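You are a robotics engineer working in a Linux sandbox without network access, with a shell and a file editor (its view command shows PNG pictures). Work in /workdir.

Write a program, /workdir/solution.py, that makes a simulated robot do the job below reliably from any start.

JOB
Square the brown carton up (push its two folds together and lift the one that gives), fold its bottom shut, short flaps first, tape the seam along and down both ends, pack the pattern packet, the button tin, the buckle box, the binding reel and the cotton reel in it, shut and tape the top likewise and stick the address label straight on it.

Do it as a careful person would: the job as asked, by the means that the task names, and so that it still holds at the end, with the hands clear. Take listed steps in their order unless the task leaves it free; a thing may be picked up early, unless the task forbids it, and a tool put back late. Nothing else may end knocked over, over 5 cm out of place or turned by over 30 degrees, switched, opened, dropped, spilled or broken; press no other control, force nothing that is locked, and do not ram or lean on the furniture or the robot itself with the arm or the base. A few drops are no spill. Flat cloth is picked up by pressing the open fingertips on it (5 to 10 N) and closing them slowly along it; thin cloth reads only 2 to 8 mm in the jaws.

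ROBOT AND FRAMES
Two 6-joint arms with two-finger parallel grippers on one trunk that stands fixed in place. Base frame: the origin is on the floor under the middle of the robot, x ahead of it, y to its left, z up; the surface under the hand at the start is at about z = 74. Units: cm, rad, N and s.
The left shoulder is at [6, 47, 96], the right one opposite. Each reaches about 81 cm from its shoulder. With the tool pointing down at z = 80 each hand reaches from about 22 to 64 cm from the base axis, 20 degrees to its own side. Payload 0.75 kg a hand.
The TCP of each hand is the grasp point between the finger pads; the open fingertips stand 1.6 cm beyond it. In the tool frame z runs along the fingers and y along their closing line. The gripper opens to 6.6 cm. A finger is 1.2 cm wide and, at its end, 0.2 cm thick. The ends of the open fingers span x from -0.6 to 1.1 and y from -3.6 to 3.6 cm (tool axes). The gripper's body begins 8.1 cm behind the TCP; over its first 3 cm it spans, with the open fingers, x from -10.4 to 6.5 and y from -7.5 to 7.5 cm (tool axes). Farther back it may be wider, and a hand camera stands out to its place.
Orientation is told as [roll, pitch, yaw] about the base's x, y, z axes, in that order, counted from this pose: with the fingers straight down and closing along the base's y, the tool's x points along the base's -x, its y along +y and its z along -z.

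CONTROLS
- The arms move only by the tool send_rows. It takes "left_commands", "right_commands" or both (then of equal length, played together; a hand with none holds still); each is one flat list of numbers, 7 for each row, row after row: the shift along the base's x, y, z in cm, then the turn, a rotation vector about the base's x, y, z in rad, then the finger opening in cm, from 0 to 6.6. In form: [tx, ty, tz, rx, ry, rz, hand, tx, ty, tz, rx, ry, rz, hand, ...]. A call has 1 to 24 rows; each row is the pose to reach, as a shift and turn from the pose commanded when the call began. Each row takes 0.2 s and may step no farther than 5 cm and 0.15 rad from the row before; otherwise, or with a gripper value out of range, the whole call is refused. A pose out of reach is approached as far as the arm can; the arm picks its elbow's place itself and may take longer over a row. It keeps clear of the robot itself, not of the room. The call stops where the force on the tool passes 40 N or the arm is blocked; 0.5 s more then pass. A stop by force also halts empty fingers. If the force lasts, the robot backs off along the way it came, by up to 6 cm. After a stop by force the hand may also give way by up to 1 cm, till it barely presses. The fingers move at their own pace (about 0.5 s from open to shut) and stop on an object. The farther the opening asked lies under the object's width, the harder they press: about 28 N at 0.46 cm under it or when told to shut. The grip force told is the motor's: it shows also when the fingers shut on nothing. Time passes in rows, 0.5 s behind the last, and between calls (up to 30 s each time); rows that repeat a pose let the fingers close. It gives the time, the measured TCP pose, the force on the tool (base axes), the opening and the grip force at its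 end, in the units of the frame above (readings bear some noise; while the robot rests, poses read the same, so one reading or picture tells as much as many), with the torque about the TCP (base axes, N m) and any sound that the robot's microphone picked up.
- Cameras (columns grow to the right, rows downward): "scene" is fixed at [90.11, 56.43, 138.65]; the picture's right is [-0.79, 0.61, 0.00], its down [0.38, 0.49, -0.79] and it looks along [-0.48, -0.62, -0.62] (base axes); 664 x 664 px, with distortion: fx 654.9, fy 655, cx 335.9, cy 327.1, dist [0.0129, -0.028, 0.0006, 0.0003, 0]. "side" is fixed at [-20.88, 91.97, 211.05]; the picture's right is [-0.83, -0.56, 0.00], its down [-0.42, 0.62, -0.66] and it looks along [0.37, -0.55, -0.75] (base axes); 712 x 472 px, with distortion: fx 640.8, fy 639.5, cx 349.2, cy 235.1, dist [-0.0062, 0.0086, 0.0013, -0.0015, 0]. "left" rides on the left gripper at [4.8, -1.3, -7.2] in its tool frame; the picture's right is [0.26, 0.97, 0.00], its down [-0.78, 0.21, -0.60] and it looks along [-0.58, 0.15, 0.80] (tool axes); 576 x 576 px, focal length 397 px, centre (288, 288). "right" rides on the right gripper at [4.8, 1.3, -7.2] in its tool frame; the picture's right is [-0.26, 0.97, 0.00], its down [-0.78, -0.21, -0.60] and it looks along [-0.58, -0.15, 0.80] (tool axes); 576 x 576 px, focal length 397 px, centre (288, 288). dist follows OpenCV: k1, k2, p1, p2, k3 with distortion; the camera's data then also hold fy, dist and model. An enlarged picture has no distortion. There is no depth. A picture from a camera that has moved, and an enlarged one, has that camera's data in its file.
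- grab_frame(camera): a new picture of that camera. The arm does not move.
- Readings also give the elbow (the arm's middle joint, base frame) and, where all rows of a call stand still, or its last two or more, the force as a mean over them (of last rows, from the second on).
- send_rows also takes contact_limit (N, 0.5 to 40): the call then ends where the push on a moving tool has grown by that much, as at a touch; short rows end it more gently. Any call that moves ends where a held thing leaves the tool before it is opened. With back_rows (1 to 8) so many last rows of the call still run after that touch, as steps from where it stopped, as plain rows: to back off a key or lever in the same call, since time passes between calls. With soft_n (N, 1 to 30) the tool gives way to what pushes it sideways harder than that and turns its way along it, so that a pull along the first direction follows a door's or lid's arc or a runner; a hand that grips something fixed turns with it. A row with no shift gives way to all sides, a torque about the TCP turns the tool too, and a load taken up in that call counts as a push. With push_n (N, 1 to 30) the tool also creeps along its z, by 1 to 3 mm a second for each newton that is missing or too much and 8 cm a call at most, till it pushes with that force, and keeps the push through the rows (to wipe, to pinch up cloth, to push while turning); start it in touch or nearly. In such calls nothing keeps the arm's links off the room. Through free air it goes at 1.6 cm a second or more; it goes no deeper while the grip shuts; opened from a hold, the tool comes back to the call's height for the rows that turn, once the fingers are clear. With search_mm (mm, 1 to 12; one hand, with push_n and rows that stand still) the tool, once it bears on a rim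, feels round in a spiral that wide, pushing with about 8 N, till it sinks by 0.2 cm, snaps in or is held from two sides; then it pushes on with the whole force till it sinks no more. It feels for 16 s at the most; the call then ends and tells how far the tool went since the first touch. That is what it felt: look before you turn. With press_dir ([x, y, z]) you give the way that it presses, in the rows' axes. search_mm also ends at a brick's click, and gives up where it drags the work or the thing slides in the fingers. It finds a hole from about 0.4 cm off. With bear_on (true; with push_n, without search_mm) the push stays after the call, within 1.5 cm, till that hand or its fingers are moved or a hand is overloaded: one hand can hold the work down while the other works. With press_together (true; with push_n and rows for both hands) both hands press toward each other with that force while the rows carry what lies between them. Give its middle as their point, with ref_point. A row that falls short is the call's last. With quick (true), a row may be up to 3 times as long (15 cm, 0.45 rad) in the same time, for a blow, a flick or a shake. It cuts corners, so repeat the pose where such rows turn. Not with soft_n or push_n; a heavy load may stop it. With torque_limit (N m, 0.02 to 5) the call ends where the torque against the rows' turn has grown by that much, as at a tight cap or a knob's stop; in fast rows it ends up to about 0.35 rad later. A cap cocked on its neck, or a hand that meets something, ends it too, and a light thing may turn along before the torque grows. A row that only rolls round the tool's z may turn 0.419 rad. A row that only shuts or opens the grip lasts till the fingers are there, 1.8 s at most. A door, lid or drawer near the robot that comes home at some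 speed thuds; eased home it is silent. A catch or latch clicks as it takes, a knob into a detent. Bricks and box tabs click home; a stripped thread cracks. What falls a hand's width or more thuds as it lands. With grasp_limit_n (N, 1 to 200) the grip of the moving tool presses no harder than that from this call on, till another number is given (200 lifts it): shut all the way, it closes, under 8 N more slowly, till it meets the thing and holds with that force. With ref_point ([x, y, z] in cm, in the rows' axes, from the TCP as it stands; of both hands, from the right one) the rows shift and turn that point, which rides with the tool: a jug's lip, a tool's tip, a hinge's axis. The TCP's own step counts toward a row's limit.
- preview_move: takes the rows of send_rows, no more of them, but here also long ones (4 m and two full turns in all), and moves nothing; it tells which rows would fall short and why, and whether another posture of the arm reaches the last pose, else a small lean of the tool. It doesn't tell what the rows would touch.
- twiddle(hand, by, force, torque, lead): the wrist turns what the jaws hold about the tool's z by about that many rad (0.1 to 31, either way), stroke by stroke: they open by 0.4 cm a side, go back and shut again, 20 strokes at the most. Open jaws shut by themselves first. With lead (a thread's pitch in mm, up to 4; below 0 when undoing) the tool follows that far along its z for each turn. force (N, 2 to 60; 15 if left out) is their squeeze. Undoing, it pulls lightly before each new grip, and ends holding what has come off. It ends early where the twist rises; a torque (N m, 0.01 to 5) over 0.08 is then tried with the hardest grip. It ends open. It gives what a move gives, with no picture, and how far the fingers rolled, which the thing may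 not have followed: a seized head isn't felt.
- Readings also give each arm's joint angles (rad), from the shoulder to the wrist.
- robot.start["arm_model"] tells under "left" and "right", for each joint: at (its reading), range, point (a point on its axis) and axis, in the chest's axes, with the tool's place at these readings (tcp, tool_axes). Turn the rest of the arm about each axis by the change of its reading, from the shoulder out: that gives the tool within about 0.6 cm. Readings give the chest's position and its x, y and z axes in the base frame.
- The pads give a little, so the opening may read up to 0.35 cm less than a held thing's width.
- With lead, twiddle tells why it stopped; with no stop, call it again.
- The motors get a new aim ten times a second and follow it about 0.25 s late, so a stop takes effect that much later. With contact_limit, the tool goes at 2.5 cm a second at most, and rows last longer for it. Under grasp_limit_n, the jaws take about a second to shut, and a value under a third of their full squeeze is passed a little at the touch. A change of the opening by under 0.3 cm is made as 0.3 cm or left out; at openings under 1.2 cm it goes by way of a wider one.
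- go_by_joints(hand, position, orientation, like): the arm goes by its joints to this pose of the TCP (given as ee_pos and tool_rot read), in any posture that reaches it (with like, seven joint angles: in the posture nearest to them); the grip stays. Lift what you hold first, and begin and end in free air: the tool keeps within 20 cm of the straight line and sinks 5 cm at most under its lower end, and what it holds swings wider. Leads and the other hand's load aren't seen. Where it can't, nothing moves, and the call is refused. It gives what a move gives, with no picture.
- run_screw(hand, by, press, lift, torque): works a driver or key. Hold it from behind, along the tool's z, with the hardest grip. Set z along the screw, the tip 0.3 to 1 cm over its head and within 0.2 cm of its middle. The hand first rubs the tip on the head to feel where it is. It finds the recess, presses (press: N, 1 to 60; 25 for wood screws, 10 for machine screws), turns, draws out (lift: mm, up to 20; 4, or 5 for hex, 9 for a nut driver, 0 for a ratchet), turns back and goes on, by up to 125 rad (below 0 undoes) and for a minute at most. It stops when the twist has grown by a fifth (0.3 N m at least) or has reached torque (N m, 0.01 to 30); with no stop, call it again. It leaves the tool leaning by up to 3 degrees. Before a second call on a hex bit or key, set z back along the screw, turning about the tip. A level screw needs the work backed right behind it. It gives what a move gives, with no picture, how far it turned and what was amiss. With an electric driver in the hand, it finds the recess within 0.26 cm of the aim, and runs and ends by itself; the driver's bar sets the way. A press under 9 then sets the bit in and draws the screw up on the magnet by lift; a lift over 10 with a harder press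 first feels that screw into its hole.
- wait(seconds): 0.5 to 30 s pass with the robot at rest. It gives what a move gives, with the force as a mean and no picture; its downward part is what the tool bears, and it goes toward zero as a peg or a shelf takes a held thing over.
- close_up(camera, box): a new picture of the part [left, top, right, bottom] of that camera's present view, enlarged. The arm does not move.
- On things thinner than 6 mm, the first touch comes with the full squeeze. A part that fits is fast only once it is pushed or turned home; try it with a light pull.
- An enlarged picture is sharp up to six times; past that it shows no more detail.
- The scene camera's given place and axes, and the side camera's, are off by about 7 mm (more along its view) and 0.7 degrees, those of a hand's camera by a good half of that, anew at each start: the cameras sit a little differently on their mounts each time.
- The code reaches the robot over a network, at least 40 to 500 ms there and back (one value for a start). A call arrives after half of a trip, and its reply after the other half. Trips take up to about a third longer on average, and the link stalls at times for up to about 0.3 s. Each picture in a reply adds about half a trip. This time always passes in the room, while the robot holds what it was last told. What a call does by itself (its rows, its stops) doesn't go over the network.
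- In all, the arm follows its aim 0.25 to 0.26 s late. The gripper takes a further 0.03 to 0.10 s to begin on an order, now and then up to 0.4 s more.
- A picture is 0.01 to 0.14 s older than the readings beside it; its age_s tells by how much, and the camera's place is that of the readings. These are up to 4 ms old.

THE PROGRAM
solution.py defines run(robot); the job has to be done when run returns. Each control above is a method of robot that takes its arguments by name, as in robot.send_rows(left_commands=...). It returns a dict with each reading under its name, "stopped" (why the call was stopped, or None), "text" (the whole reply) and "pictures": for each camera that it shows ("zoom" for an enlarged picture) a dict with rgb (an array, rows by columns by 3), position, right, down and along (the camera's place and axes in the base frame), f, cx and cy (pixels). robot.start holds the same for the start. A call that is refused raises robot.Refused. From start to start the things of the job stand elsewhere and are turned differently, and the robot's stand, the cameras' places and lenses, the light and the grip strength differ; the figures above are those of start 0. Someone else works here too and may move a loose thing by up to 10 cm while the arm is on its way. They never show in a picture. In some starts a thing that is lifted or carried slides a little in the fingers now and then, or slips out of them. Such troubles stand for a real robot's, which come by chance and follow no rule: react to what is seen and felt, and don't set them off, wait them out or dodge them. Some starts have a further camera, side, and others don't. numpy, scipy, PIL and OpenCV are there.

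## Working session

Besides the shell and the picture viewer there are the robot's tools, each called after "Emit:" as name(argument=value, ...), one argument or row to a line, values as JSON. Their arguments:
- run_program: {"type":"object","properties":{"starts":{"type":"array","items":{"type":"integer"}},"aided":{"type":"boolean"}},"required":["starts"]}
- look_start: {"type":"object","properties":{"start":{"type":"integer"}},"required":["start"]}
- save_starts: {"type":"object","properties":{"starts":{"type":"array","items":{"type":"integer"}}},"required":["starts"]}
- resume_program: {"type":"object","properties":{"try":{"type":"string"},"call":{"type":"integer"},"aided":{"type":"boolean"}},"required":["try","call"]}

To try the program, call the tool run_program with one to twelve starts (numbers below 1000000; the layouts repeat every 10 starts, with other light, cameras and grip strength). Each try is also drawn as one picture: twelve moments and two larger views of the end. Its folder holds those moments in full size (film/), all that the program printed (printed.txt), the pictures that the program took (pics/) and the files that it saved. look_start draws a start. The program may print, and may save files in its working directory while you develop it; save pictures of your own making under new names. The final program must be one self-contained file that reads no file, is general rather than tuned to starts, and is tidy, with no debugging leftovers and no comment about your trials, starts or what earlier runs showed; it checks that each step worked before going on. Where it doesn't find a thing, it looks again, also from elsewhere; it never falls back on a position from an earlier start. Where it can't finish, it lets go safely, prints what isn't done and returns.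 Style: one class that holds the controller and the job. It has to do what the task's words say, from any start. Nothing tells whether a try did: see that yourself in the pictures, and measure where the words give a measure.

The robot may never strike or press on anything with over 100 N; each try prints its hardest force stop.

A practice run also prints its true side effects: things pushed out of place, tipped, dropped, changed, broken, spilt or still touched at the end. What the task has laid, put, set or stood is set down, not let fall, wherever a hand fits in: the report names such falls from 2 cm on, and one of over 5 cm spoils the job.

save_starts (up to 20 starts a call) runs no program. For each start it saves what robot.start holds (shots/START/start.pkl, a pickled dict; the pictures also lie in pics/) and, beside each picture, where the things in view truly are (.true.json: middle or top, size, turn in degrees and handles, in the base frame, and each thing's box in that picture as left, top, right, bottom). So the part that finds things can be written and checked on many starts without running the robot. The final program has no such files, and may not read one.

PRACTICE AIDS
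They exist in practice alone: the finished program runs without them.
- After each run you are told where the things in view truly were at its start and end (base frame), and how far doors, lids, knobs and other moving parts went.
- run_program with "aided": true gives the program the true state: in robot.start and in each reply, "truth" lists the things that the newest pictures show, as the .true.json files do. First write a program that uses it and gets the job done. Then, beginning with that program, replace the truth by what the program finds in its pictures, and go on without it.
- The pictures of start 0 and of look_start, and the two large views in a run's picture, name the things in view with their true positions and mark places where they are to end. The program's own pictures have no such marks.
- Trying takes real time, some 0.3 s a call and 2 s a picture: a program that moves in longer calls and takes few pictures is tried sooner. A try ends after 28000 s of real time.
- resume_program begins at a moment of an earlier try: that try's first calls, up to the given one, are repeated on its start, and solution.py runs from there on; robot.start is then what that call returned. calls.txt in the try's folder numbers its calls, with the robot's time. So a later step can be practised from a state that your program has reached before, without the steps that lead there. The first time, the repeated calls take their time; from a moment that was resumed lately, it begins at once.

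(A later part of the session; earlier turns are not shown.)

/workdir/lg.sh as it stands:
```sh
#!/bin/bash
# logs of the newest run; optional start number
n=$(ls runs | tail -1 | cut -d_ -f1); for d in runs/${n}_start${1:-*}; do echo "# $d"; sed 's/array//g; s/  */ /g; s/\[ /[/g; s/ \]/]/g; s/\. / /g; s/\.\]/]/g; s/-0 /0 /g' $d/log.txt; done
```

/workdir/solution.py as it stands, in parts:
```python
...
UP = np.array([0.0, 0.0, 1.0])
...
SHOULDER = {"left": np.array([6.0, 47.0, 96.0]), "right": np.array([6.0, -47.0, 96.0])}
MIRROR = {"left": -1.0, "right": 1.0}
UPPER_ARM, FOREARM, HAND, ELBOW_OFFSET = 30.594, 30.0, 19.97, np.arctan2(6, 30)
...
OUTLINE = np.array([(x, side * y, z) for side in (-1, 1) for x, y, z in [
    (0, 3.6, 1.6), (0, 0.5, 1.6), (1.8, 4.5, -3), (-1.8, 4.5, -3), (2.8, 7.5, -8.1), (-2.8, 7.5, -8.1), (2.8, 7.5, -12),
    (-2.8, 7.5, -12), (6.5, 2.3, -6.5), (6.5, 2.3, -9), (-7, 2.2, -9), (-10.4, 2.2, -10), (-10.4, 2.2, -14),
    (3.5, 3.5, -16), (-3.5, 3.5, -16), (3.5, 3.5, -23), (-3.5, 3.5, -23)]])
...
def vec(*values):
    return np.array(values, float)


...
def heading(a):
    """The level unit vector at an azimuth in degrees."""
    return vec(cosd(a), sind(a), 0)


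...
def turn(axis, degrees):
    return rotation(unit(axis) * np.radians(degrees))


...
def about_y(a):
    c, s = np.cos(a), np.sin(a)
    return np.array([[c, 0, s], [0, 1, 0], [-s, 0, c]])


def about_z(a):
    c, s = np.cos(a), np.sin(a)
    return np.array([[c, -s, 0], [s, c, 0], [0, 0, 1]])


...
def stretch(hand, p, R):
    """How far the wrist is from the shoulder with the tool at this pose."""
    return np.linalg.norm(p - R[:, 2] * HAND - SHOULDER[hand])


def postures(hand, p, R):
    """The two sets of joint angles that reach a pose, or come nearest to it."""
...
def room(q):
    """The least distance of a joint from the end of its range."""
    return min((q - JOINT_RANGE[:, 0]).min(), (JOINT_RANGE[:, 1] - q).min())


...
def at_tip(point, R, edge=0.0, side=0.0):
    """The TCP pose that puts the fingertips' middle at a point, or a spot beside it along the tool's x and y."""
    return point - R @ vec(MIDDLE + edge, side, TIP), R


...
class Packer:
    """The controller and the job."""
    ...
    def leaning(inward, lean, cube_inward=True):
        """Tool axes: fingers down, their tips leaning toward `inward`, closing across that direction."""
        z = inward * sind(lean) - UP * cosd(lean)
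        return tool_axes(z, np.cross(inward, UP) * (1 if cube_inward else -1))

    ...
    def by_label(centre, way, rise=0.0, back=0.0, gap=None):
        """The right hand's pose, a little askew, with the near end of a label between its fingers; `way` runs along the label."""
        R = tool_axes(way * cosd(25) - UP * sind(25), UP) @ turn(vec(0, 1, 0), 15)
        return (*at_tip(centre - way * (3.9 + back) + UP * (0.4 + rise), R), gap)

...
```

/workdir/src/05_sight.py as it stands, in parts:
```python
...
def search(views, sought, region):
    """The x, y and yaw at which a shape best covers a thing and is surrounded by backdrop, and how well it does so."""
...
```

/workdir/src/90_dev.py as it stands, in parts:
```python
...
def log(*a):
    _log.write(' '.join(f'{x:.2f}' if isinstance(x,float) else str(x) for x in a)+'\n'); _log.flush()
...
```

View /workdir/v/m.png

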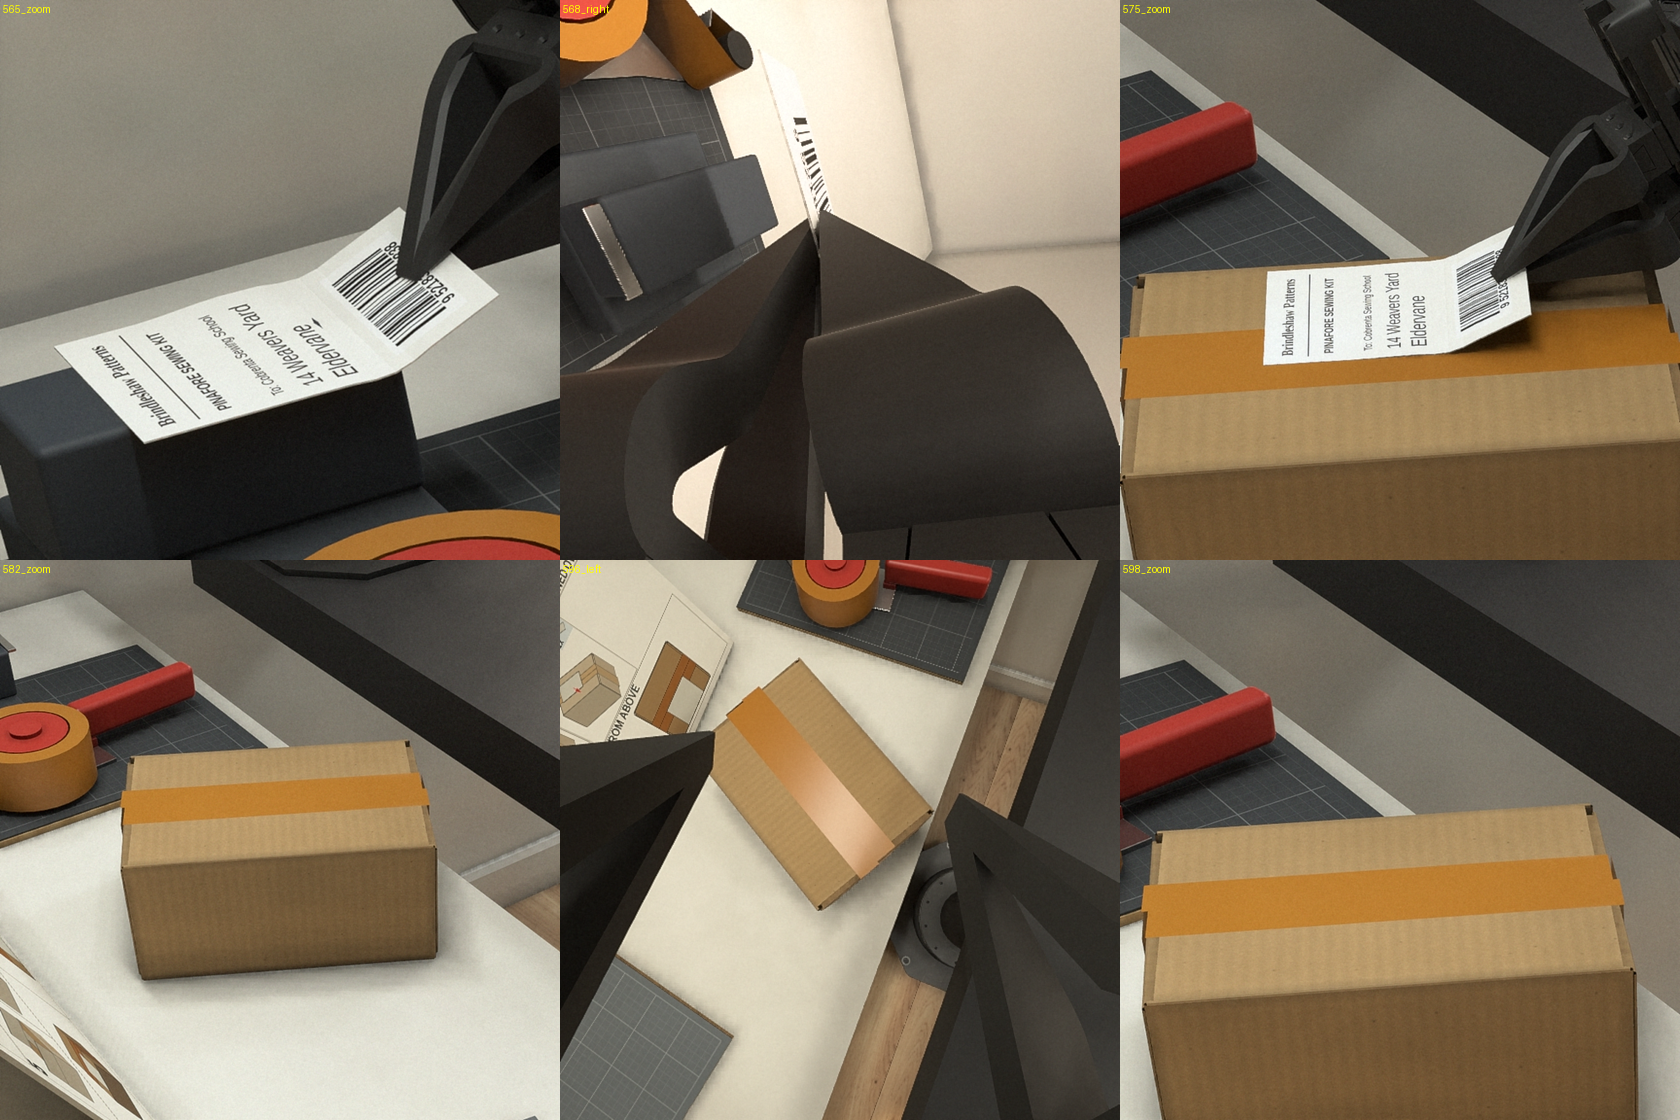

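```bash
cd /workdir && cat > t68.py <<'E'
from solution import *
from scipy.spatial import cKDTree
import itertools
def cloud(h,p,R):
    parts=[part.reshape(-1,3) for part in np.split(OUTLINE.reshape(2,-1,3),[4,8,13],axis=1)]
    P=[]
    for s in parts:
        for a,b in itertools.combinations(s,2): P+= [a+(b-a)*f for f in np.linspace(0,1,7)]
    P=p+np.array(P)@R.T
    return P
def fore(h,p,R,q):
    m=MIRROR[h]; el=SHOULDER[h]+(about_z(m*q[0])@about_y(q[1]+ELBOW_OFFSET))[:,2]*UPPER_ARM; w=p-R[:,2]*HAND
    return np.array([el+(w-el)*f for f in np.linspace(0,1,12)])
res=[]
for phi in range(50,121,10):
  for lean in (20,30,40,50):
    for roll in range(-180,180,30):
      worst=99; ok=True; info=None
      for yaw,x,y in ((146,39.5,-6),(154,40.5,-5.3)):
        along=heading(yaw); side=np.cross(UP,along); way=-along; centre=vec(x,y,84.55)+side*3.2
        R=Packer.leaning(-heading(phi),lean)@turn(UP,roll); p,R=at_tip(centre+way*2.5,R)
        q=postures('left',p,R)[0]
        if stretch('left',p,R)>58 or room(q)<0.25 or q[4]<0.45 or abs(q[3])>1.4: ok=False; break
        L=cloud('left',p,R); low=(p+OUTLINE[(OUTLINE[:,2]<-4)]@R.T)[:,2].min()-84.55
        if low<2: ok=False; break
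        T=cKDTree(L)
        for rise,back in ((0.7,0),(1.9,4.5),(10,6.5)):
            pr,Rr,_=Packer.by_label(centre,way,rise,back); worst=min(worst,T.query(cloud('right',pr,Rr))[0].min())
        info=(q,stretch('left',p,R),low)
      if ok: res.append((worst,phi,lean,roll,info))
for r in sorted(res,key=lambda r:-r[0])[:14]: print(f'{r[0]:.1f}',r[1:4],r[4][0].round(2),f'{r[4][1]:.1f} {r[4][2]:.1f}')
print([f'{r[0]:.1f}' for r in res if r[1:4]==(100,30,0)])
E
python3 t68.py
```

```text
1.8 (80, 40, 120) [ 0.8  1.   0.8  0.7  1.  -0.1] 57.5 2.5
1.8 (80, 40, 30) [0.8 0.9 0.9 0.7 0.9 1.4] 57.1 2.2
1.5 (80, 40, 90) [0.8 1.  0.8 0.7 1.  0.4] 57.5 2.6
1.5 (100, 30, 60) [0.9 0.9 0.9 0.3 0.9 1.5] 57.1 4.4
1.4 (80, 40, 60) [0.8 1.  0.9 0.7 1.  0.9] 57.3 2.2
1.3 (90, 40, 120) [0.9 0.9 1.  0.6 0.8 0. ] 55.8 2.5
1.1 (80, 40, -150) [ 0.8  0.9  0.9  0.7  0.9 -1.7] 57.2 2.1
1.0 (80, 40, -120) [ 0.8  0.9  0.9  0.7  0.9 -2.2] 57.0 2.5
0.9 (100, 30, 150) [ 0.9  0.9  0.8  0.3  0.9 -0.1] 57.4 3.8
0.8 (90, 40, 30) [0.9 0.9 1.  0.6 0.8 1.6] 55.3 2.2
0.8 (110, 40, 150) [0.9 0.8 1.2 0.3 0.5 0. ] 53.5 2.1
0.7 (100, 30, -120) [ 0.9  0.9  0.9  0.3  0.9 -1.6] 57.1 4.5
0.6 (90, 30, -120) [ 0.9  1.   0.8  0.4  1.  -1.8] 58.0 4.5
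0.6 (100, 40, 150) [ 0.9  0.8  1.1  0.5  0.6 -0.3] 54.4 2.1
['0.1']
```

```bash
cd /workdir && ./lg.sh 200 | cut -c1-190 | sed -n '/fold the bottom/,$p' | head -120
```

```text
== #86 fold the bottom shut t162 real362
#89 anchor gap 0.24
#91 fit [36.1 -2.3 99.3 104.8 4 0.4 -3.4 -3.7] v2 0.01 L92 err[-0.2 -0.2 -0.3 -0.9 -0.1] th=75 T[f2] C[36.3 -2.1 86.9] y100
#95 30 le[-0.2 0 -0.2]F[2 -3 6] re[0.2 -0.3 -0.1]F[-6 -11 0] th=91 B[r32] T[f2] C[36.2 0 86.7] y100
#97 90 le[1.7 0.9 -0.2]F[6 0 4] re[-0.9 0.6 1.7]F[-7 -7 20] th=85 B[f-4 b-10 r74] C[38.1 1.1 86.6] y106
#99 over le[2 0.9 -0.1]F[7 -1 1] re[-0.8 2.5 3.9]F[-1 9 36] th=87 B[f-3 r92] C[38.3 1.4 86.7] y106
#101 let le[0.2 0.1 -0.2]F[2 -2 4] re[0 0 0.3]F[-1 0 -4] th=86 B[r50] T[f3] C[36.8 -0.3 87] y101
#104 fit [36.9 -0.5 101.7 94.2 6.3 3.7 -7.5 43.5] v2 0.03 L63 err[0.2 -0.2 -0.3 1 0.1] th=86 B[r50] T[f3] C[36.8 -0.3 87] y101
#108 fit [37.3 -0.5 100.6 94.1 -0.4 1.4 -0.6 44.8] v2 0.00 L94 err[-0.1 -0.4 0 -0.2 -0] th=86 B[r50] T[f2] C[37.5 -0.1 86.6] y101
#111 anchor gap 0.24
#113 fit [37.3 -0.5 100.6 94.1 -0.3 1.4 -0.6 45.4] v2 0.00 L64 err[-0.2 -0.4 -0.1 -0.2 0] th=86 B[r50] T[f2] C[37.5 -0.1 86.7] y101
#118 30 le[0.1 -0.1 0]F[-6 10 0] re[0.1 0 -0.2]F[1 -2 2] th=86 B[l33 r50] C[37.6 -0.2 86.4] y100
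#120 90 le[-0.3 -0.5 0.3]F[0 -1 5] re[0.6 -0.2 -0.2]F[2 0 2] th=92 B[f-2 l89 r49] C[38.2 -0.1 86.6] y97
#122 over le[-0.1 -0.8 0.7]F[2 -10 11] re[0.6 -0.2 -0.2]F[2 0 3] th=93 B[f-2 l128 r49] C[38.3 0.1 86.6] y98
#124 let le[0.2 0 0.1]F[0 -1 -3] re[0.5 -0.1 -0.2]F[2 -1 3] th=87 B[l76 r49] C[38.1 -0.4 86.7] y99
#127 fit [37.8 -0.7 98.6 93.1 -0.6 66 -1.5 46.3] v2 0.00 L66 err[-0.2 -0.4 -0.1 -0.1 0.3] th=87 B[l76 r49] C[38 -0.4 86.7] y99
#132 fit [38.5 -5.8 147.8 92.4 -1.2 68.3 -1.5 44] v2 0.00 L59 err[-0.1 -0.7 0 -0.3 -0.6] th=87 B[l72 r49] C[38.6 -5.1 86.6] y148
#137 49 le[0.3 0.5 -0.7]F[-1 10 7] re[0.1 -0.1 -0.1]F[-1 0 7] th=87 B[b45 l94 r102] C[38.2 -5.7 86.7] y149
#140 fit [38.1 -5.6 148.9 88.6 51.9 88.3 -6.9 93] v2 0.09 L37 err[-0.1 0.3 -0.1 -0.3 -4] th=87 B[b45 l92 r89] C[38.2 -5.8 86.7] y149
#143 near 0.9 le[0.2 0.4 -0.6]F[2 15 0] re[0.6 -0.5 -0.1]F[-9 -13 0] th=87 B[f22 b47 l92 r89] C[39.1 -5.4 86.6] y155
#145 near 1.6 le[0.2 0.4 -0.7]F[1 8 1] re[0.5 -0.4 -0.6]F[-9 -12 1] th=87 B[f60 b47 l92 r89] C[39.1 -5.6 86.5] y154
#147 near 2.3 le[0.3 0.4 -0.7]F[-2 8 1] re[0.5 -0.3 0.3]F[2 -2 22] th=87 B[f90 b47 l91 r90] C[39.1 -5.4 86.6] y155
#149 off le[0.2 -0.1 0]F[3 -8 -1] re[0.5 -0.2 0.3]F[0 -4 21] th=87 B[f90 b25 l90 r90] C[39.2 -5.3 86.6] y154
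#152 far90 le[-0.1 -0.2 0.3]F[-4 1 24] re[0.6 -0.2 0.3]F[0 -5 26] th=87 B[f90 b90 l90 r90] C[39.2 -5.3 86.6] y154
#155 held le[-0.7 -0.9 -0]F[-3 6 21] re[-0.2 -0.2 -0.1]F[9 5 1] th=87 B[f90 b90 l90 r90] C[38.8 -6 86.6] y154
#157 fit [38.7 -6.6 154.3 92.4 90 90 90 90] v2 0.02 L39 err[0 -0.5 0 0.7 -0.2] th=87 B[f90 b90 l90 r90] C[38.7 -6.1 86.6] y154
== #157 tape the bottom t259 real678
#162 fit [46.8 -40.2 7.9 77.7] v3 0.03 L79 gun err[-0.3 -0.1 -0.1] tilt 0/0 yaw 6.0
#167 fit [46.8 -40.2 8.4 77.7] v3 0.04 L62 gun err[-0.3 -0.1 -0.1] tilt 0/0 yaw 6.0
#169 gun gap 2.18 q [0 0.4 2.6 2.9 0.6 0.1]
#173 fit [46.9 -0.2 -0.1] v3 0.05 L27 gun err[-0.3 -0.4 0.4] tilt 16/10 yaw 15.0
#178 fit [50.1 -0.5 0.2] v3 0.14 L14 gun err[0.2 -0.1 0.4] tilt 92/95 yaw 128.0
#182 left seam 0.40 0.52 strip 0.65 0.74
#183 roller [-13.7 0 -6] miss [0 0 0] F [17 6 -1] TRUE[-14 0.2 -5.8] swing[-0.4 2.1 0.4] lean-10 cant-2,-0
#184 roller [-11.7 0.4 -5.9] miss [1 -0.2 -0] F [18 3 -1] TRUE[-12.5 0.6 -6] swing[-0.3 1.8 2.2] lean-9 cant-2,0
#185 roller [-10.8 0.2 -5.9] miss [1.8 -0.3 -0] F [18 4 0] TRUE[-12.6 0.2 -6.3] swing[-0.3 1.4 5.4] lean-6 cant-2,1
#186 roller [-10.6 0.1 -5.8] miss [1.9 -0.3 -0] F [16 1 -3] TRUE[-12.6 0.1 -6.4] swing[-0.3 1.7 6] lean-5 cant-2,1
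#187 roller [-10.6 -0.1 -4.1] miss [1.9 -0.3 -0] F [1 -6 -10] rip TRUE[-12.5 -0.1 -4.5] swing[-0.2 1.3 6] lean-5 cant-2,1
#188 roller [-10.5 -0.3 -2] miss [2 -0.1 -0] F [-8 -10 -11] TRUE[-12.7 -0.2 -2.5] swing[-0.2 1.3 6.5] lean-4 cant-1,1
#189 roller [-10.8 0 2.1] miss [2 -0.2 -0] F [8 2 -4] rip TRUE[-11.3 0.2 2] swing[-0.3 1.8 1.3] lean-6 cant-3,-0
#190 left seam 0.40 0.57 strip 0.50 0.84
#191 roller [-9.4 -0.1 1.1] miss [0.6 -0.1 -0] F [13 8 4] TRUE[-9.7 0 1.1] swing[-0.3 1.6 0.9] lean1 cant-2,-1
#192 roller [-9.9 0.6 0.9] miss [0.6 -0.4 -0.3] F [5 3 13] rip TRUE[-9.8 0 1] swing[0.1 -0.3 -0.5] lean0 cant-1,-1
#193 roller [-8.1 0.3 0.9] miss [0.6 -0.5 -0.2] F [6 2 14] rip TRUE[-8 -0.4 1] swing[0.2 -1 -0.2] lean9 cant-1,0
#194 roller [-4.1 0.2 0.9] miss [0.6 -0.6 -0.2] F [6 3 14] rip TRUE[-4 -0.8 1] swing[0.3 -1.4 0.1] lean11 cant-0,0
#195 left seam 0.40 1.08 strip -0.50 0.35
#199 roller [-3.5 -0.1 0.8] miss [0.6 -0.6 -0.4] F [3 1 14] TRUE[-3.6 -1.3 1] swing[0.4 -2.3 0.4] lean14 cant1,1
#200 roller [2.6 -0.2 0.1] miss [0.6 -0.4 -1.2] F [1 -1 8] rip, rip TRUE[1.1 -1.1 1] swing[0.4 -2 6] lean37 cant1,1
#201 roller [8.8 -0.4 -1.2] miss [0.6 -0.3 -2.6] F [2 -8 3] rip TRUE[6.8 -1.6 1.2] swing[0.5 -2.4 9.7] lean60 cant1,2
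 !! #202 roll:1318 heard:snap
#202 roller [14.8 -0.6 -3.5] miss [0.6 0 -4] F [0 -8 -7] snap TRUE[16.3 -2.7 -4.6] swing[0.8 -4.6 -4.3] lean49 cant2,5
#203 roller [13.6 0.1 -3.7] miss [0.3 0 -0.2] F [-2 1 -1] TRUE[15.2 -2 -5] swing[0.9 -4.7 -5] lean50 cant2,4
#204 roller [10.8 -0.1 -2.8] miss [-1.1 0 0.9] F [-3 12 -5] TRUE[12.6 -2 -4.2] swing[0.8 -4.2 -5.2] lean51 cant3,5
#205 roller [10.5 0 -1.6] miss [-2.2 0 1.8] F [-6 11 -5] TRUE[12.5 -1.4 -3.5] swing[0.5 -2.8 -7.1] lean49 cant2,3
#206 roller [10 0.2 -0.9] miss [-2.6 -0.1 2] F [-6 14 -6] rip TRUE[12.6 -1.5 -3] swing[0.6 -3.2 -8.2] lean48 cant2,3
#207 roller [9.7 0.1 -2.4] miss [-2.8 -0.1 2.3] F [-6 4 0] rip TRUE[12.6 -1.8 -4.5] swing[0.7 -3.8 -8.4] lean48 cant3,3
#208 roller [9.8 0.3 -4] miss [-2.7 -0.2 2.2] F [-7 4 -1] TRUE[12.7 -1.7 -6.1] swing[0.8 -4.3 -8.8] lean47 cant3,3
#209 roller [16.6 0.1 -2.4] miss [-2.7 -0.3 2.2] F [-1 1 -8] TRUE[20.2 -1.6 -4] swing[0.7 -3.9 -9.1] lean31 cant2,3
 !! #210 roll:1318 heard:snap
#210 roller [8 -0.1 10.5] miss [0 0.1 0] F [0 2 -7] snap TRUE[11.5 -2 9.8] swing[0.9 -4.7 -8.3] lean17 cant4,3
 MOVED #214 goods board [46.9 28 74.4] [47.1 29.2 74.4] near43
#218 fit [48.2 -0.7 0.1] v3 0.14 L22 gun err[-0.2 -0.3 -0.2] tilt 14/10 yaw -3.0
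#222 gun down le[-0.3 -0.3 0.2]F[4 0 1] re[0.1 -0.3 -0.2]F[-1 -2 6] th=87 B[f90 b90 r90] C[39.4 -5.4 86.6] y155
#228 fit [39.3 -5.8 155.3 92.3 90 90 89.8 90] v2 0.02 L86 
#228 tape heard True
#236 tape [([2.3, 1.9]), ([9.3, 9.7, 9.8, 9.7, 10.1, 9.8, 9.8, 10 , 9.7, 9.8, 10.1, 10 , 10.1, 0.4, 0.3, 0.3, 0.2], dtype=float32), ([0.3, 8.1])]
#243 fit [46.9 -40.9 2.4 77.8] v3 0.02 L73 gun err[-0.3 -0.2 -0] tilt 0/0 yaw 0.0
#248 fit [46.9 -40.9 2.9 77.7] v3 0.06 L55 gun err[-0.3 -0.1 -0.1] tilt 0/0 yaw 0.0
#250 gun gap 2.18 q [0.2 0.4 2.6 -3 0.6 -0]
#254 fit [45.9 -0.1 -0.2] v3 0.07 L25 gun err[0 -0.6 0.4] tilt 17/11 yaw 1.0
#259 fit [51.7 -0.5 -0] v3 0.12 L13 gun err[0.5 0.1 0.3] tilt 95/95 yaw 129.0
#263 left seam -2.75 0.13 strip -0.00 0.49
#264 roller [-13.5 -0.2 -6.2] miss [0 0.1 0] F [19 7 1] TRUE[-13.1 0.1 -5.6] swing[-0.1 0.3 -0.4] lean-10 cant-1,1
#265 roller [-10.9 0.3 -6.2] miss [1.4 0 -0] F [22 4 0] TRUE[-12.6 0.7 -6.5] swing[0 -0.1 6.3] lean-5 cant0,0
#266 roller [-10.6 -0.2 -6.2] miss [2 0.1 -0] F [24 4 -1] TRUE[-12.6 0.1 -6.5] swing[0.1 -0.5 7] lean-4 cant0,1
#267 roller [-9.8 0 -6.1] miss [2.8 0.1 -0] F [21 2 -1] TRUE[-12.7 0.1 -6.7] swing[0.2 -1.1 9.6] lean-1 cant1,1
#268 roller [-9.2 -0.1 -6.1] miss [3.4 0.1 -0] F [21 2 -1] TRUE[-12.8 -0.1 -6.8] swing[0.3 -1.6 11.2] lean0 cant1,1
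#269 roller [-8.2 -0.2 -4.8] miss [4.5 0.2 -0] F [8 -4 -9] TRUE[-12.6 -0.5 -5.6] swing[0.5 -2.5 13.4] lean2 cant3,1
#269 TROUBLE in pass , in lay
 roll(stop)
 ~~~~^^^^^^
 File "solution.py", line 1327, in roll
 raise RuntimeError("the tape gun does not follow the carton")
RuntimeError: the tape gun does not follow the carton

#278 fit [44.4 -0.8 -0.7] v3 0.09 L20 gun err[-0.2 -0.6 0.5] tilt 17/12 yaw 1.0
#282 gun down le[0.1 -0.3 -0]F[3 -1 1] re[0.3 -0.3 0.2]F[-9 -2 18] th=87 B[f90 b90 r90] C[39.4 -5.5 86.6] y155
#288 fit [39.3 -5.9 155 92.2 90 90 90 90] v2 0.02 L85 
#288 tape heard False
#295 fit [47.1 -41.1 3.1 77.8] v3 0.02 L80 gun err[-0.4 -0.2 0] tilt 0/0 yaw 1.0
#300 fit [47.1 -41.1 3.5 77.7] v3 0.05 L55 gun err[-0.3 -0.1 -0.1] tilt 0/0 yaw 1.0
#302 gun gap 2.18 q [0.2 0.4 2.6 -3 0.6 -0]
#306 fit [46 -0.4 -0.2] v3 0.08 L26 gun err[-0.2 -0.6 0.5] tilt 17/10 yaw 1.0
#311 fit [50.3 -0.7 0.1] v3 0.12 L14 gun err[0.3 0 0.3] tilt 93/96 yaw 127.0
#315 left seam -0.40 0.12 strip 0.70 0.47
#316 roller [-13.3 -0.3 -5.6] miss [0 0.1 0] F [19 7 1] TRUE[-13 1 -5.1] swing[-0.5 2.5 -0.2] lean-10 cant-3,-0
#317 roller [-10.9 0.3 -5.4] miss [1.4 0 -0] F [20 2 -2] rip TRUE[-12.7 1.2 -5.7] swing[-0.3 1.8 6.4] lean-5 cant-2,0
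#318 roller [-10.7 0.1 -5.3] miss [1.9 0 -0] F [24 3 -1] TRUE[-12.6 1.2 -5.7] swing[-0.3 1.9 6.5] lean-5 cant-2,1
#319 roller [-9.6 0 -4] miss [3 0 -0] F [13 -1 -6] TRUE[-12.6 1 -4.6] swing[-0.2 1.1 9.3] lean-2 cant-1,1
#320 roller [-9.7 -0.3 -1.4] miss [2.8 0.1 -0] F [9 -1 -8] rip TRUE[-12.8 0.6 -2] swing[-0.1 0.7 10.2] lean0 cant-1,1
#321 roller [-9.8 0 2.2] miss [2.8 0.1 -0] F [2 1 -7] rip TRUE[-9.3 0.6 2.2] swing[-0.1 0.4 -0.5] lean-8 cant-1,-0
#322 left seam -0.65 0.13 strip -0.15 0.36
#323 roller [-9.2 0.1 1.1] miss [0.8 0 -0] F [14 9 2] TRUE[-8.8 0.7 1.2] swing[-0.1 0.5 -0.1] lean0 cant-1,-1
#324 roller [-9.7 0.8 0.8] miss [0.8 -0.4 -0.4] F [7 4 15] rip TRUE[-8.7 0.9 1.1] swing[0.3 -1.4 -2] lean-1 cant-0,-1
#325 roller [-7.2 0.1 0.9] miss [0.8 -0.4 -0.3] F [6 4 15] rip TRUE[-6.9 0 1] swing[0.3 -1.5 0.3] lean9 cant0,1
#326 roller [-3.3 -0.1 0.9] miss [0.8 -0.4 -0.3] F [6 3 14] rip TRUE[-3 -0.2 1] swing[0.2 -1.3 0.2] lean12 cant0,0
#327 left seam -0.75 0.11 strip -0.70 0.31
#332 roller [-2.9 -0.2 0.8] miss [0.8 -0.2 -0.4] F [4 3 14] TRUE[-2.6 -0.5 1.1] swing[0.4 -2 0.6] lean14 cant1,0
#333 roller [3.1 -0.3 -0.1] miss [0.8 -0.1 -1.4] F [1 1 9] rip TRUE[1.9 -1.1 1] swing[0.6 -3.2 6.4] lean37 cant2,3
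#334 roller [9.6 -0.4 -1.6] miss [0.8 0.1 -2.8] F [2 -8 4] rip TRUE[7.7 -1.4 1.2] swing[0.8 -4.2 10.9] lean60 cant2,4
 !! #335 roll:1318 heard:snap
#335 roller [15.3 -0.5 -4.5] miss [0.8 0.3 -4.2] F [3 -10 -5] snap TRUE[17.4 -2.5 -6] swing[1.1 -5.9 -5.8] lean47 cant3,6
#335 TROUBLE in pass ~~~~^^^^^^^^^^^^^^^^^^^^^^^^^^^^^^
 File "solution.py", line 1327, in roll
 raise RuntimeError("the tape gun does not follow the carton")
RuntimeError: the tape gun does not follow the carton

 MOVED #337 brown carton [35.7 -13.4 86.6] [36.5 -12.4 86.6] near20
#344 fit [46.9 -0.9 -0.2] v3 0.14 L22 gun err[-0.3 -0.2 -0.3] tilt 15/12 yaw -4.0
#348 gun down le[-0.2 0 0.1]F[3 -1 1] re[0 -0.2 -0.1]F[-3 -1 2] th=87 B[f90 b90 r90] C[39.9 -5.4 86.6] y156
```

```bash
cd /workdir && cat > t69.py <<'E'
import glob,re,sys
for d in sorted(glob.glob('runs/069_*')+glob.glob('runs/070_*')+glob.glob('runs/071_*')):
    L=[l for l in open(d+'/log.txt') if ' roller ' in l and 'TRUE' in l]; out=''
    rows=[]
    for l in L:
        g=re.findall(r'\[([^\]]*)\]',l); V=[[float(x) for x in s.split()] for s in g]
        lean=int(re.search(r'lean(-?\d+)',l)[1]); rows.append((V,lean,'snap' in l,'rip' in l))
    for i,(V,lean,snap,rip) in enumerate(rows):
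        if 7.5<V[0][0]<10.5 and lean>45 and V[3][2]>0.5 and i+1<len(rows):
            n=rows[i+1]
            out+=f" | mz{V[1][2]:.1f} a{V[3][0]:.1f} sw{V[4][2]:.0f} l{lean} -> mz{n[0][1][2]:.1f} T{n[0][3][0]:.1f},{n[0][3][2]:.1f}{' SNAP' if n[2] or snap else ''}"
    print(d[5:8],d[-3:],out)
E
python3 t69.py
```

```text
069 122  | mz-1.5 a8.1 sw5 l55 -> mz-2.9 T14.8,-2.8
069 130  | mz-1.5 a7.1 sw6 l57 -> mz-2.9 T15.1,-3.4
069 140  | mz-0.4 a8.3 sw4 l53 -> mz-1.8 T14.1,-1.6
069 150  | mz-1.6 a8.5 sw5 l55 -> mz-3.0 T15.4,-2.8 SNAP | mz-2.0 a7.1 sw7 l58 -> mz-3.4 T15.2,-4.0
069 153  | mz-0.9 a8.4 sw4 l54 -> mz-2.3 T15.1,-2.2
069 157  | mz-0.8 a8.1 sw3 l53 -> mz-2.2 T14.5,-1.8
069 160  | mz-2.0 a7.9 sw7 l57 -> mz-3.4 T16.0,-4.0
069 168  | mz-1.4 a8.5 sw5 l54 -> mz-2.8 T15.4,-2.5
070 140  | mz-1.2 a7.6 sw7 l57 -> mz-2.6 T16.1,-4.7 | mz-2.5 a7.4 sw9 l60 -> mz-3.9 T16.0,-4.5
070 150  | mz-1.9 a7.1 sw6 l58 -> mz-3.3 T15.4,-3.8
070 171  | mz-1.4 a8.1 sw6 l56 -> mz-2.8 T15.5,-3.5 | mz-1.6 a8.6 sw6 l56 -> mz-3.0 T16.1,-3.4
070 172  | mz-0.8 a8.8 sw2 l52 -> mz-2.2 T15.1,-1.6 | mz-1.1 a8.5 sw3 l53 -> mz-2.5 T15.0,-1.7
070 173  | mz-1.5 a7.3 sw6 l58 -> mz-2.9 T15.2,-3.3
070 174  | mz-2.2 a7.6 sw8 l59 -> mz-3.6 T16.9,-5.1 | mz-1.4 a8.3 sw5 l55 -> mz-2.8 T15.7,-3.2
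070 175  | mz-1.0 a8.5 sw3 l53 -> mz-2.4 T15.2,-2.2 | mz-1.0 a8.0 sw4 l53 -> mz-2.4 T14.5,-2.2
070 176  | mz-0.7 a9.6 sw2 l51 -> mz-2.1 T15.5,-0.8
070 177  | mz-0.2 a9.6 sw1 l50 -> mz-1.6 T15.1,-0.6 | mz-0.9 a8.5 sw3 l53 -> mz-2.3 T15.1,-2.2
070 178 
070 179  | mz-1.9 a8.2 sw6 l56 -> mz-3.3 T15.8,-3.6 | mz-2.1 a8.1 sw6 l56 -> mz-3.5 T16.0,-3.7
070 180  | mz-1.0 a8.3 sw4 l55 -> mz-2.4 T15.2,-2.9 | mz-0.6 a8.0 sw4 l54 -> mz-2.0 T14.2,-2.1
071 176  | mz-1.0 a8.9 sw3 l53 -> mz-2.4 T15.1,-2.0 | mz-1.2 a8.4 sw4 l54 -> mz-2.6 T15.1,-1.8
071 181  | mz-1.3 a8.3 sw5 l55 -> mz-2.7 T15.1,-2.6 | mz-0.9 a8.2 sw4 l53 -> mz-2.3 T14.7,-2.2
071 182  | mz-0.7 a8.6 sw2 l52 -> mz-2.1 T15.0,-1.8 | mz-0.8 a8.0 sw3 l53 -> mz-2.2 T14.5,-1.8
071 183  | mz-1.2 a9.5 sw3 l53 -> mz-2.6 T15.7,-1.5 | mz-2.0 a8.2 sw7 l57 -> mz-3.4 T15.9,-3.2
071 184  | mz-1.6 a8.0 sw6 l55 -> mz-3.0 T15.8,-3.7 | mz-1.5 a7.9 sw6 l55 -> mz-2.9 T15.2,-3.1
071 185  | mz-1.0 a8.7 sw4 l54 -> mz-2.4 T15.1,-2.3 | mz-0.9 a8.4 sw3 l53 -> mz-2.3 T14.8,-1.8
071 186  | mz-1.2 a8.3 sw5 l55 -> mz-2.6 T15.4,-2.7 | mz-1.1 a8.6 sw5 l54 -> mz-2.5 T15.3,-2.3
071 187  | mz-1.4 a8.5 sw4 l54 -> mz-2.8 T15.4,-2.9 | mz-1.3 a8.1 sw5 l55 -> mz-2.7 T15.2,-2.9
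071 188  | mz-0.8 a8.5 sw2 l52 -> mz-2.2 T14.8,-1.8 | mz-0.8 a8.3 sw2 l52 -> mz-2.2 T14.7,-1.7
071 189  | mz-1.7 a8.0 sw6 l55 -> mz-3.1 T15.4,-3.0 | mz-1.9 a8.1 sw5 l55 -> mz-3.3 T15.4,-3.2
071 190  | mz-1.2 a8.8 sw4 l54 -> mz-2.6 T15.6,-2.5 | mz-0.9 a8.6 sw3 l53 -> mz-2.3 T14.8,-1.7
071 200  | mz-2.6 a6.8 sw10 l60 -> mz-4.0 T16.3,-4.6 SNAP | mz-2.8 a7.7 sw11 l60 -> mz-4.2 T17.4,-6.0 SNAP
```

```bash
cd /workdir && grep -E "roller|left seam|tape " runs/069_start150/log.txt | head -28 | sed 's/  */ /g' | cut -c1-170; ls runs/071_start200/pics/*.png | sed -n '95,125p' | xargs -n1 basename | tr '\n' ' '
```

```text
#42 search tape gun [ 46.5 -40.5 5. ] 0.64
== #154 tape the bottom t224 real592
#177 left seam -0.15 1.52 strip 1.25 0.62
#178 roller [-13.3 -0.1 -5.2] miss [0. 0.1 0. ] F [13 4 -1] TRUE[-13. 0.2 -4.6] swing[-1. 5.6 0.4] lean-10 cant-6,0
#179 roller [-11.8 0. -5.2] miss [ 0.8 0. -0. ] F [18 1 -2] rip TRUE[-12.6 0.2 -4.9] swing[-1. 5.3 3.7] lean-7 cant-5,1
#180 roller [-11.3 0. -5. ] miss [ 1.3 0. -0. ] F [16 0 -2] TRUE[-12.5 0.2 -5.1] swing[-1. 5.3 5.1] lean-5 cant-6,1
#181 roller [-11.1 -0.1 -3.9] miss [ 1.5 0.1 -0. ] F [ 7 -4 -10] rip TRUE[-12.6 -0.1 -4.1] swing[-1.1 5.7 6.2] lean-4 cant-5,2
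#182 roller [-11.1 -0.2 -1. ] miss [ 1.4 0.2 -0. ] F [ -2 -6 -10] rip TRUE[-12.7 -0.3 -1.2] swing[-1. 5.3 6.6] lean-4 cant-5,2
#183 roller [-11. 0.2 2.8] miss [ 1.4 0.1 -0. ] F [ 1 0 -8] rip TRUE[-10.9 0.4 3. ] swing[-1. 5.2 1.5] lean-6 cant-6,-0
#184 left seam 1.20 1.56 strip 1.55 0.45
#185 roller [-9.6 -0. 1.6] miss [ 0.4 0.1 -0. ] F [11 7 1] TRUE[-9.3 -0.2 1.8] swing[-0.9 5.1 0.9] lean1 cant-5,-1
#186 roller [-9.9 -0.1 0.7] miss [ 0.4 0.1 -0.5] F [-2 -2 5] TRUE[-9.5 -0.4 1.1] swing[-0.9 4.9 0.7] lean1 cant-5,-2
#187 roller [-10.1 0.3 0.7] miss [ 0.4 -0. -0.5] F [ 4 2 11] TRUE[-9.5 -0.3 1.1] swing[-0.7 4. -0.1] lean1 cant-5,-1
#188 roller [-7.6 0.2 0.7] miss [ 0.4 -0.1 -0.5] F [ 5 2 11] rip TRUE[-7. -0.6 1.1] swing[-0.7 3.5 0.1] lean9 cant-4,-1
#189 roller [-3.5 0.2 0.7] miss [ 0.4 -0.2 -0.4] F [ 5 3 11] rip TRUE[-2.9 -0.8 1. ] swing[-0.6 3.5 0.1] lean11 cant-4,-0
#190 left seam 1.45 3.41 strip 1.00 0.32
#195 roller [-2.8 -0. 0.8] miss [ 0.4 -0.2 -0.3] F [ 5 2 10] TRUE[-2.3 -1.3 1.1] swing[-0.4 2. 0.1] lean13 cant-3,0
#196 roller [ 2.9 -0.5 0.5] miss [ 0.4 0.1 -0.7] F [ 0 -6 3] rip TRUE[ 2.9 -1.6 1. ] swing[-0.3 1.6 1.9] lean33 cant-1,-0
#197 roller [ 9.1 -0.2 -0.3] miss [ 0.4 0.2 -1.6] F [ 2 -8 1] TRUE[ 8.5 -1.4 1. ] swing[-0.2 1.2 4.9] lean55 cant-0,1
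#198 roller [14.6 -0.6 -2.8] miss [ 0.4 0.5 -3. ] F [ 3 -11 -6] snap, rip TRUE[15.4 -1.4 -2.8] swing[-0.3 1.9 -1.1] lean52 cant-0,0
#199 roller [13.7 0.4 -3. ] miss [ 0.2 0.3 -0.4] F [ 0 2 -1] TRUE[14.6 -0.4 -3.3] swing[-0.3 1.8 -1.9] lean53 cant-0,-1
#200 roller [11.4 0.3 -2.3] miss [-1.2 0.2 0.7] F [-6 14 -4] TRUE[12.6 -0.6 -2.7] swing[-0.4 1.9 -2.1] lean54 cant-0,-1
#201 roller [10.8 0.1 -1.3] miss [-1.9 0.1 1.2] F [-7 12 -5] rip TRUE[12.5 -0.5 -2.3] swing[-0.5 2.9 -4.7] lean51 cant-1,-2
#202 roller [10.5 0.2 -0.8] miss [-2. 0. 1.4] F [-8 13 -5] TRUE[12.7 -0.4 -2. ] swing[-0.5 2.8 -6. ] lean50 cant-1,-2
#203 roller [10.3 -0.1 -2.4] miss [-2.3 0.1 1.5] F [-6 2 -1] rip TRUE[12.7 -0.7 -3.6] swing[-0.6 3. -6. ] lean50 cant-0,-2
#204 roller [10.2 0. -3.9] miss [-2.3 0.1 1.5] F [-6 3 0] rip TRUE[12.8 -0.5 -5.2] swing[-0.6 3. -6.2] lean50 cant-0,-2
#205 roller [17.3 0.1 -2.4] miss [-2.3 0. 1.5] F [-1 0 -8] TRUE[19.9 0. -3.2] swing[-0.7 3.5 -5.5] lean35 cant-3,-1
#207 roller [ 8.3 -0. 11.2] miss [-0. 0. 0.] F [ 0 1 -9] TRUE[10.9 -0.3 10.9] swing[-0.7 3.5 -4.8] lean21 cant-3,-0
267_left.png 270_right.png 277_right.png 278_zoom.png 279_zoom.png 282_right.png 283_zoom.png 284_zoom.png 288_right.png 289_zoom.png 290_zoom.png 293_right.png 294_zoom.png 295_zoom.png 300_left.png 314_right.png 315_zoom.png 316_zoom.png 320_zoom.png 325_zoom.png 326_zoom.png 332_right.png 333_zoom.png 334_zoom.png 337_right.png 338_zoom.png 339_zoom.png 343_right.png 344_zoom.png 345_zoom.png 348_right.png 
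```

```bash
cd /workdir && cat > t70.py <<'E'
import glob,re,sys,numpy as np
np.set_printoptions(precision=1,suppress=True,linewidth=200)
A=[]
for d in sorted(sum((glob.glob(f'runs/{r}_*') for r in sys.argv[1:]),[])):
    rows=[]; al=[]
    for l in open(d+'/log.txt'):
        if 'left seam' in l:
            w=l.split(); rows.append(('al',float(w[6])-float(w[3]),min(float(w[4]),float(w[7]))))
        if ' roller ' in l and 'TRUE' in l:
            V=[[float(x) for x in s.split()] for s in re.findall(r'\[([^\]]*)\]',l)]; c=re.search(r'cant(-?\d+),(-?\d+)',l)
            rows.append(('r',V,int(c[1]),int(c[2])))
    for i,r in enumerate(rows):
        if r[0]=='al' and rows[i-1][0]=='r' and -5<rows[i-1][1][3][0]<-1.5 and i+7<len(rows):
            seq=rows[i-3:i]+rows[i+1:i+9]
            if any(s[0]=='al' for s in seq): continue
            pick=lambda lo,hi,z=0.4:next((s for s in seq if lo<s[1][3][0]<hi and s[1][3][2]>z),None)
            S=[seq[0],seq[1],seq[2],seq[3],pick(0,5),pick(6,10.5),pick(13.5,19,-9),next((s for s in seq[6:] if 11.5<s[1][3][0]<13.2),None)]
            if None in S: continue
            T=np.array([s[1][3][1] for s in S]); F=np.array([s[1][0][1] for s in S]); A.append([*T,r[1]])
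            print(d[5:8],d[-3:],'true',T,'al %.1f'%r[1],'fk',F[2:4],'steer',[s[3] for s in S])
A=np.array(A); print(A.mean(0),A.std(0),len(A)); print('align-true',np.mean(A[:,-1]-A[:,2]).round(2),np.std(A[:,-1]-A[:,2]).round(2)); print('steps',np.diff(A[:,:-1]).mean(0).round(2),np.diff(A[:,:-1]).std(0).round(2))
E
python3 t70.py 070 071
```

```text
070 140 true [ 0.9 -0.1 -0.4 -0.5 -0.9 -0.4  0.3  1.4] al -0.3 fk [-0.1 -0.1] steer [1, 1, 2, 1, 2, 2, -2, -1]
070 140 true [ 0.5  0.4  0.6  0.4 -0.1 -0.1 -0.9  0.7] al 0.2 fk [0.2 0.2] steer [1, 2, 1, 2, 3, 4, 5, 3]
070 150 true [-0.3 -0.4 -0.5 -0.7 -0.8  0.2 -0.3  0.8] al -0.4 fk [ 0.2 -0. ] steer [1, 2, 2, 1, 1, 1, 0, 0]
070 171 true [-0.3 -0.1 -0.1 -0.6 -0.3 -0.3 -0.1  0.9] al -0.1 fk [ 0.1 -0. ] steer [0, 1, 1, 1, 1, 2, 0, 1]
070 171 true [-0.8 -0.1 -0.4 -0.2 -0.8 -0.9 -0.5  0.4] al 0.0 fk [0.2 0.2] steer [0, 1, 1, -1, 0, 1, 0, 0]
070 172 true [-0.7 -0.  -0.  -0.5 -1.  -0.8 -1.3 -0.3] al 0.2 fk [0.2 0.1] steer [-1, 0, 0, 0, 1, 0, 1, 0]
070 172 true [-0.2  0.1 -0.  -0.2 -0.8 -0.7 -1.1  0. ] al 0.1 fk [0.1 0.1] steer [-1, 0, 0, -1, 0, 1, 1, 1]
070 173 true [ 0.2  0.  -0.  -0.2  0.1  0.3 -0.4  0.5] al 0.2 fk [0.  0.1] steer [1, 2, 2, 2, 2, 3, 4, 3]
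070 174 true [ 0.4  0.3  0.2 -0.  -0.8 -0.4 -1.   0.2] al -0.1 fk [0.2 0.1] steer [1, 1, 2, 2, 3, 4, 3, 4]
070 174 true [-0.2  0.3  0.3  0.3 -0.7 -0.8 -0.5  0.7] al 0.2 fk [0.2 0.3] steer [1, 2, 1, 1, 1, 2, 1, 1]
070 175 true [-0.4  0.2  0.1 -0.4 -0.4 -0.1 -0.3  0.8] al 0.0 fk [0.2 0.1] steer [1, 2, 3, 2, 3, 3, 3, 1]
070 175 true [-0.3 -0.2 -0.2 -0.1 -0.6 -0.6 -0.2  0.8] al 0.4 fk [-0.1  0.3] steer [1, 2, 2, 1, 1, 1, 0, 0]
070 176 true [-0.7  0.3  0.3 -0.7 -0.3 -0.  -0.4  0.3] al 0.6 fk [ 0.  -0.2] steer [0, 1, 1, 0, 1, 2, 2, 1]
070 177 true [-0.2  0.1 -0.1 -0.4 -0.5  0.2 -0.4  0.4] al 0.0 fk [-0. -0.] steer [1, 2, 2, 2, 3, 3, 4, 3]
070 177 true [ 0.3  0.3  0.  -0.  -0.4 -0.6 -0.5  0.6] al 0.0 fk [0. 0.] steer [-1, 0, 0, 0, 0, 1, 0, -1]
070 179 true [-0.1 -0.5 -0.4 -0.8 -0.8 -0.5  0.   0.9] al -0.3 fk [ 0.1 -0.1] steer [0, 1, 1, 1, 2, 1, -1, 0]
070 179 true [-0.5 -0.3 -0.4 -0.1 -0.8 -0.8 -0.3  0.7] al -0.6 fk [0.3 0.1] steer [0, 1, 1, -1, 0, 1, -2, -1]
070 180 true [ 0.1 -0.1 -0.4 -0.5 -0.5 -0.7 -0.9  0.1] al -0.4 fk [ 0.1 -0.1] steer [0, 1, 1, 0, 0, 1, 1, 1]
070 180 true [ 0.4 -0.2 -0.  -0.1 -0.7 -0.5 -0.7  0.6] al -0.3 fk [ 0.1 -0.2] steer [0, 0, 0, -1, 0, 0, 0, -1]
071 176 true [ 0.1  0.5  0.5 -0.1 -0.3 -0.3 -0.8  0.3] al 0.2 fk [0.2 0.1] steer [-1, 0, 0, -1, 0, 0, 0, 0]
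071 176 true [-0.3  0.2  0.1 -0.3 -0.7 -0.4 -0.7  0.5] al 0.2 fk [0.2 0.2] steer [-1, 0, 1, 1, 2, 3, 3, 1]
071 181 true [-0.5 -0.4 -0.1 -0.4 -0.2 -0.2 -0.2  0.5] al 0.2 fk [ 0.3 -0. ] steer [1, 2, 2, 2, 2, 3, 2, 3]
071 181 true [-0.  -0.1 -0.2 -0.3 -0.2 -0.5 -0.1  0.8] al -0.6 fk [ 0.1 -0.1] steer [-1, 0, 0, 1, 1, 1, -1, -1]
071 182 true [-0.4 -0.3 -0.2 -0.2 -0.7 -0.6 -1.  -0.2] al 0.0 fk [0.2 0. ] steer [-1, 0, 0, -2, 0, 0, -1, -1]
071 182 true [-0.2 -0.2 -0.1 -0.5 -0.8 -0.6 -0.9  0.3] al -0.1 fk [ 0.2 -0. ] steer [-1, 0, 0, 0, 1, 1, 1, 0]
071 183 true [ 0.2 -0.  -0.4 -0.7 -0.4 -0.6 -0.8 -0.1] al -0.1 fk [-0.1 -0.1] steer [-1, 0, 0, 0, 1, 1, 1, 1]
071 183 true [-0.1 -0.6 -0.8 -0.7 -1.3 -1.2 -0.9  0.5] al -0.7 fk [ 0.  -0.1] steer [0, 1, 1, 0, 0, 1, 0, 0]
071 184 true [ 0.3 -0.   0.3 -0.1 -0.1 -0.2  0.   0.9] al -0.1 fk [0.2 0.1] steer [2, 3, 2, 3, 3, 4, 3, 3]
071 184 true [-0.5  0.1 -0.1  0.1 -0.2 -0.6 -0.6  0.8] al 0.1 fk [0.  0.1] steer [1, 2, 2, 1, 1, 2, 1, 1]
071 185 true [-0.  -0.2 -0.2 -0.8 -0.4  0.   0.2  1.2] al 0.4 fk [ 0.  -0.2] steer [3, 3, 4, 5, 4, 4, 3, 2]
071 185 true [ 0.   0.   0.2  0.  -0.7 -0.4 -0.7  0.6] al 0.2 fk [0.1 0.2] steer [0, 1, 1, 0, 1, 1, 2, 0]
071 186 true [-0.2 -0.2 -0.3 -0.3 -0.1 -0.1 -0.4  0.5] al -0.2 fk [ 0.1 -0. ] steer [-1, 0, 1, 0, 0, 1, 0, 0]
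071 186 true [-0.3  0.2  0.   0.1 -0.7 -0.3 -0.8  0.4] al 0.3 fk [0.3 0.3] steer [-1, 0, 1, 0, 1, 1, 2, 1]
071 187 true [-0.   0.1 -0.4 -0.6 -0.1 -0.6 -0.7  0.4] al -0.3 fk [ 0.2 -0. ] steer [-1, 0, 1, 0, 0, 1, 0, -1]
071 187 true [ 0.  -0.1 -0.  -0.1 -0.9 -0.5 -0.   1. ] al -0.2 fk [0.3 0.1] steer [1, 2, 2, 1, 2, 2, 0, 0]
071 188 true [-0.   0.1  0.1 -0.3 -0.2 -0.  -0.4  0.5] al -0.1 fk [0.2 0. ] steer [0, 1, 1, 1, 1, 1, 1, 0]
071 188 true [-0.2  0.   0.1 -0.1 -0.6 -0.6 -1.1  0.1] al -0.0 fk [0.2 0.1] steer [0, 1, 0, 0, 0, 0, 0, -1]
071 189 true [-0.6 -0.1 -0.3 -0.4 -0.6 -0.5 -1.   0.2] al -0.2 fk [0.2 0. ] steer [0, 1, 1, 0, 0, 1, 0, 1]
071 189 true [-0.2  0.1 -0.1 -0.  -0.5 -0.6 -0.9  0.5] al -0.1 fk [0.1 0.2] steer [-1, 0, 0, 0, 0, 1, 0, 0]
071 190 true [-0.3 -0.2 -0.2 -1.  -1.  -0.8 -1.  -0. ] al 0.3 fk [0.2 0.1] steer [1, 2, 1, 2, 2, 3, 3, 2]
071 190 true [-0.4 -0.1 -0.  -0.4 -0.9 -1.3 -1.1 -0.2] al 0.2 fk [0.2 0.2] steer [-1, 0, 0, -1, 0, 0, -1, -1]
071 200 true [ 0.  -0.4 -0.8 -1.3 -1.1 -1.6 -2.7 -2. ] al -0.9 fk [ 0.2 -0.1] steer [-1, 0, 0, 1, 1, 2, 5, 5]
[-0.1 -0.  -0.1 -0.3 -0.6 -0.5 -0.6  0.4 -0. ] [0.3 0.2 0.3 0.3 0.3 0.4 0.5 0.5 0.3] 42
align-true 0.06 0.24
steps [ 0.1 -0.1 -0.2 -0.2  0.1 -0.1  1.1] [0.4 0.2 0.3 0.4 0.3 0.4 0.2]
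```

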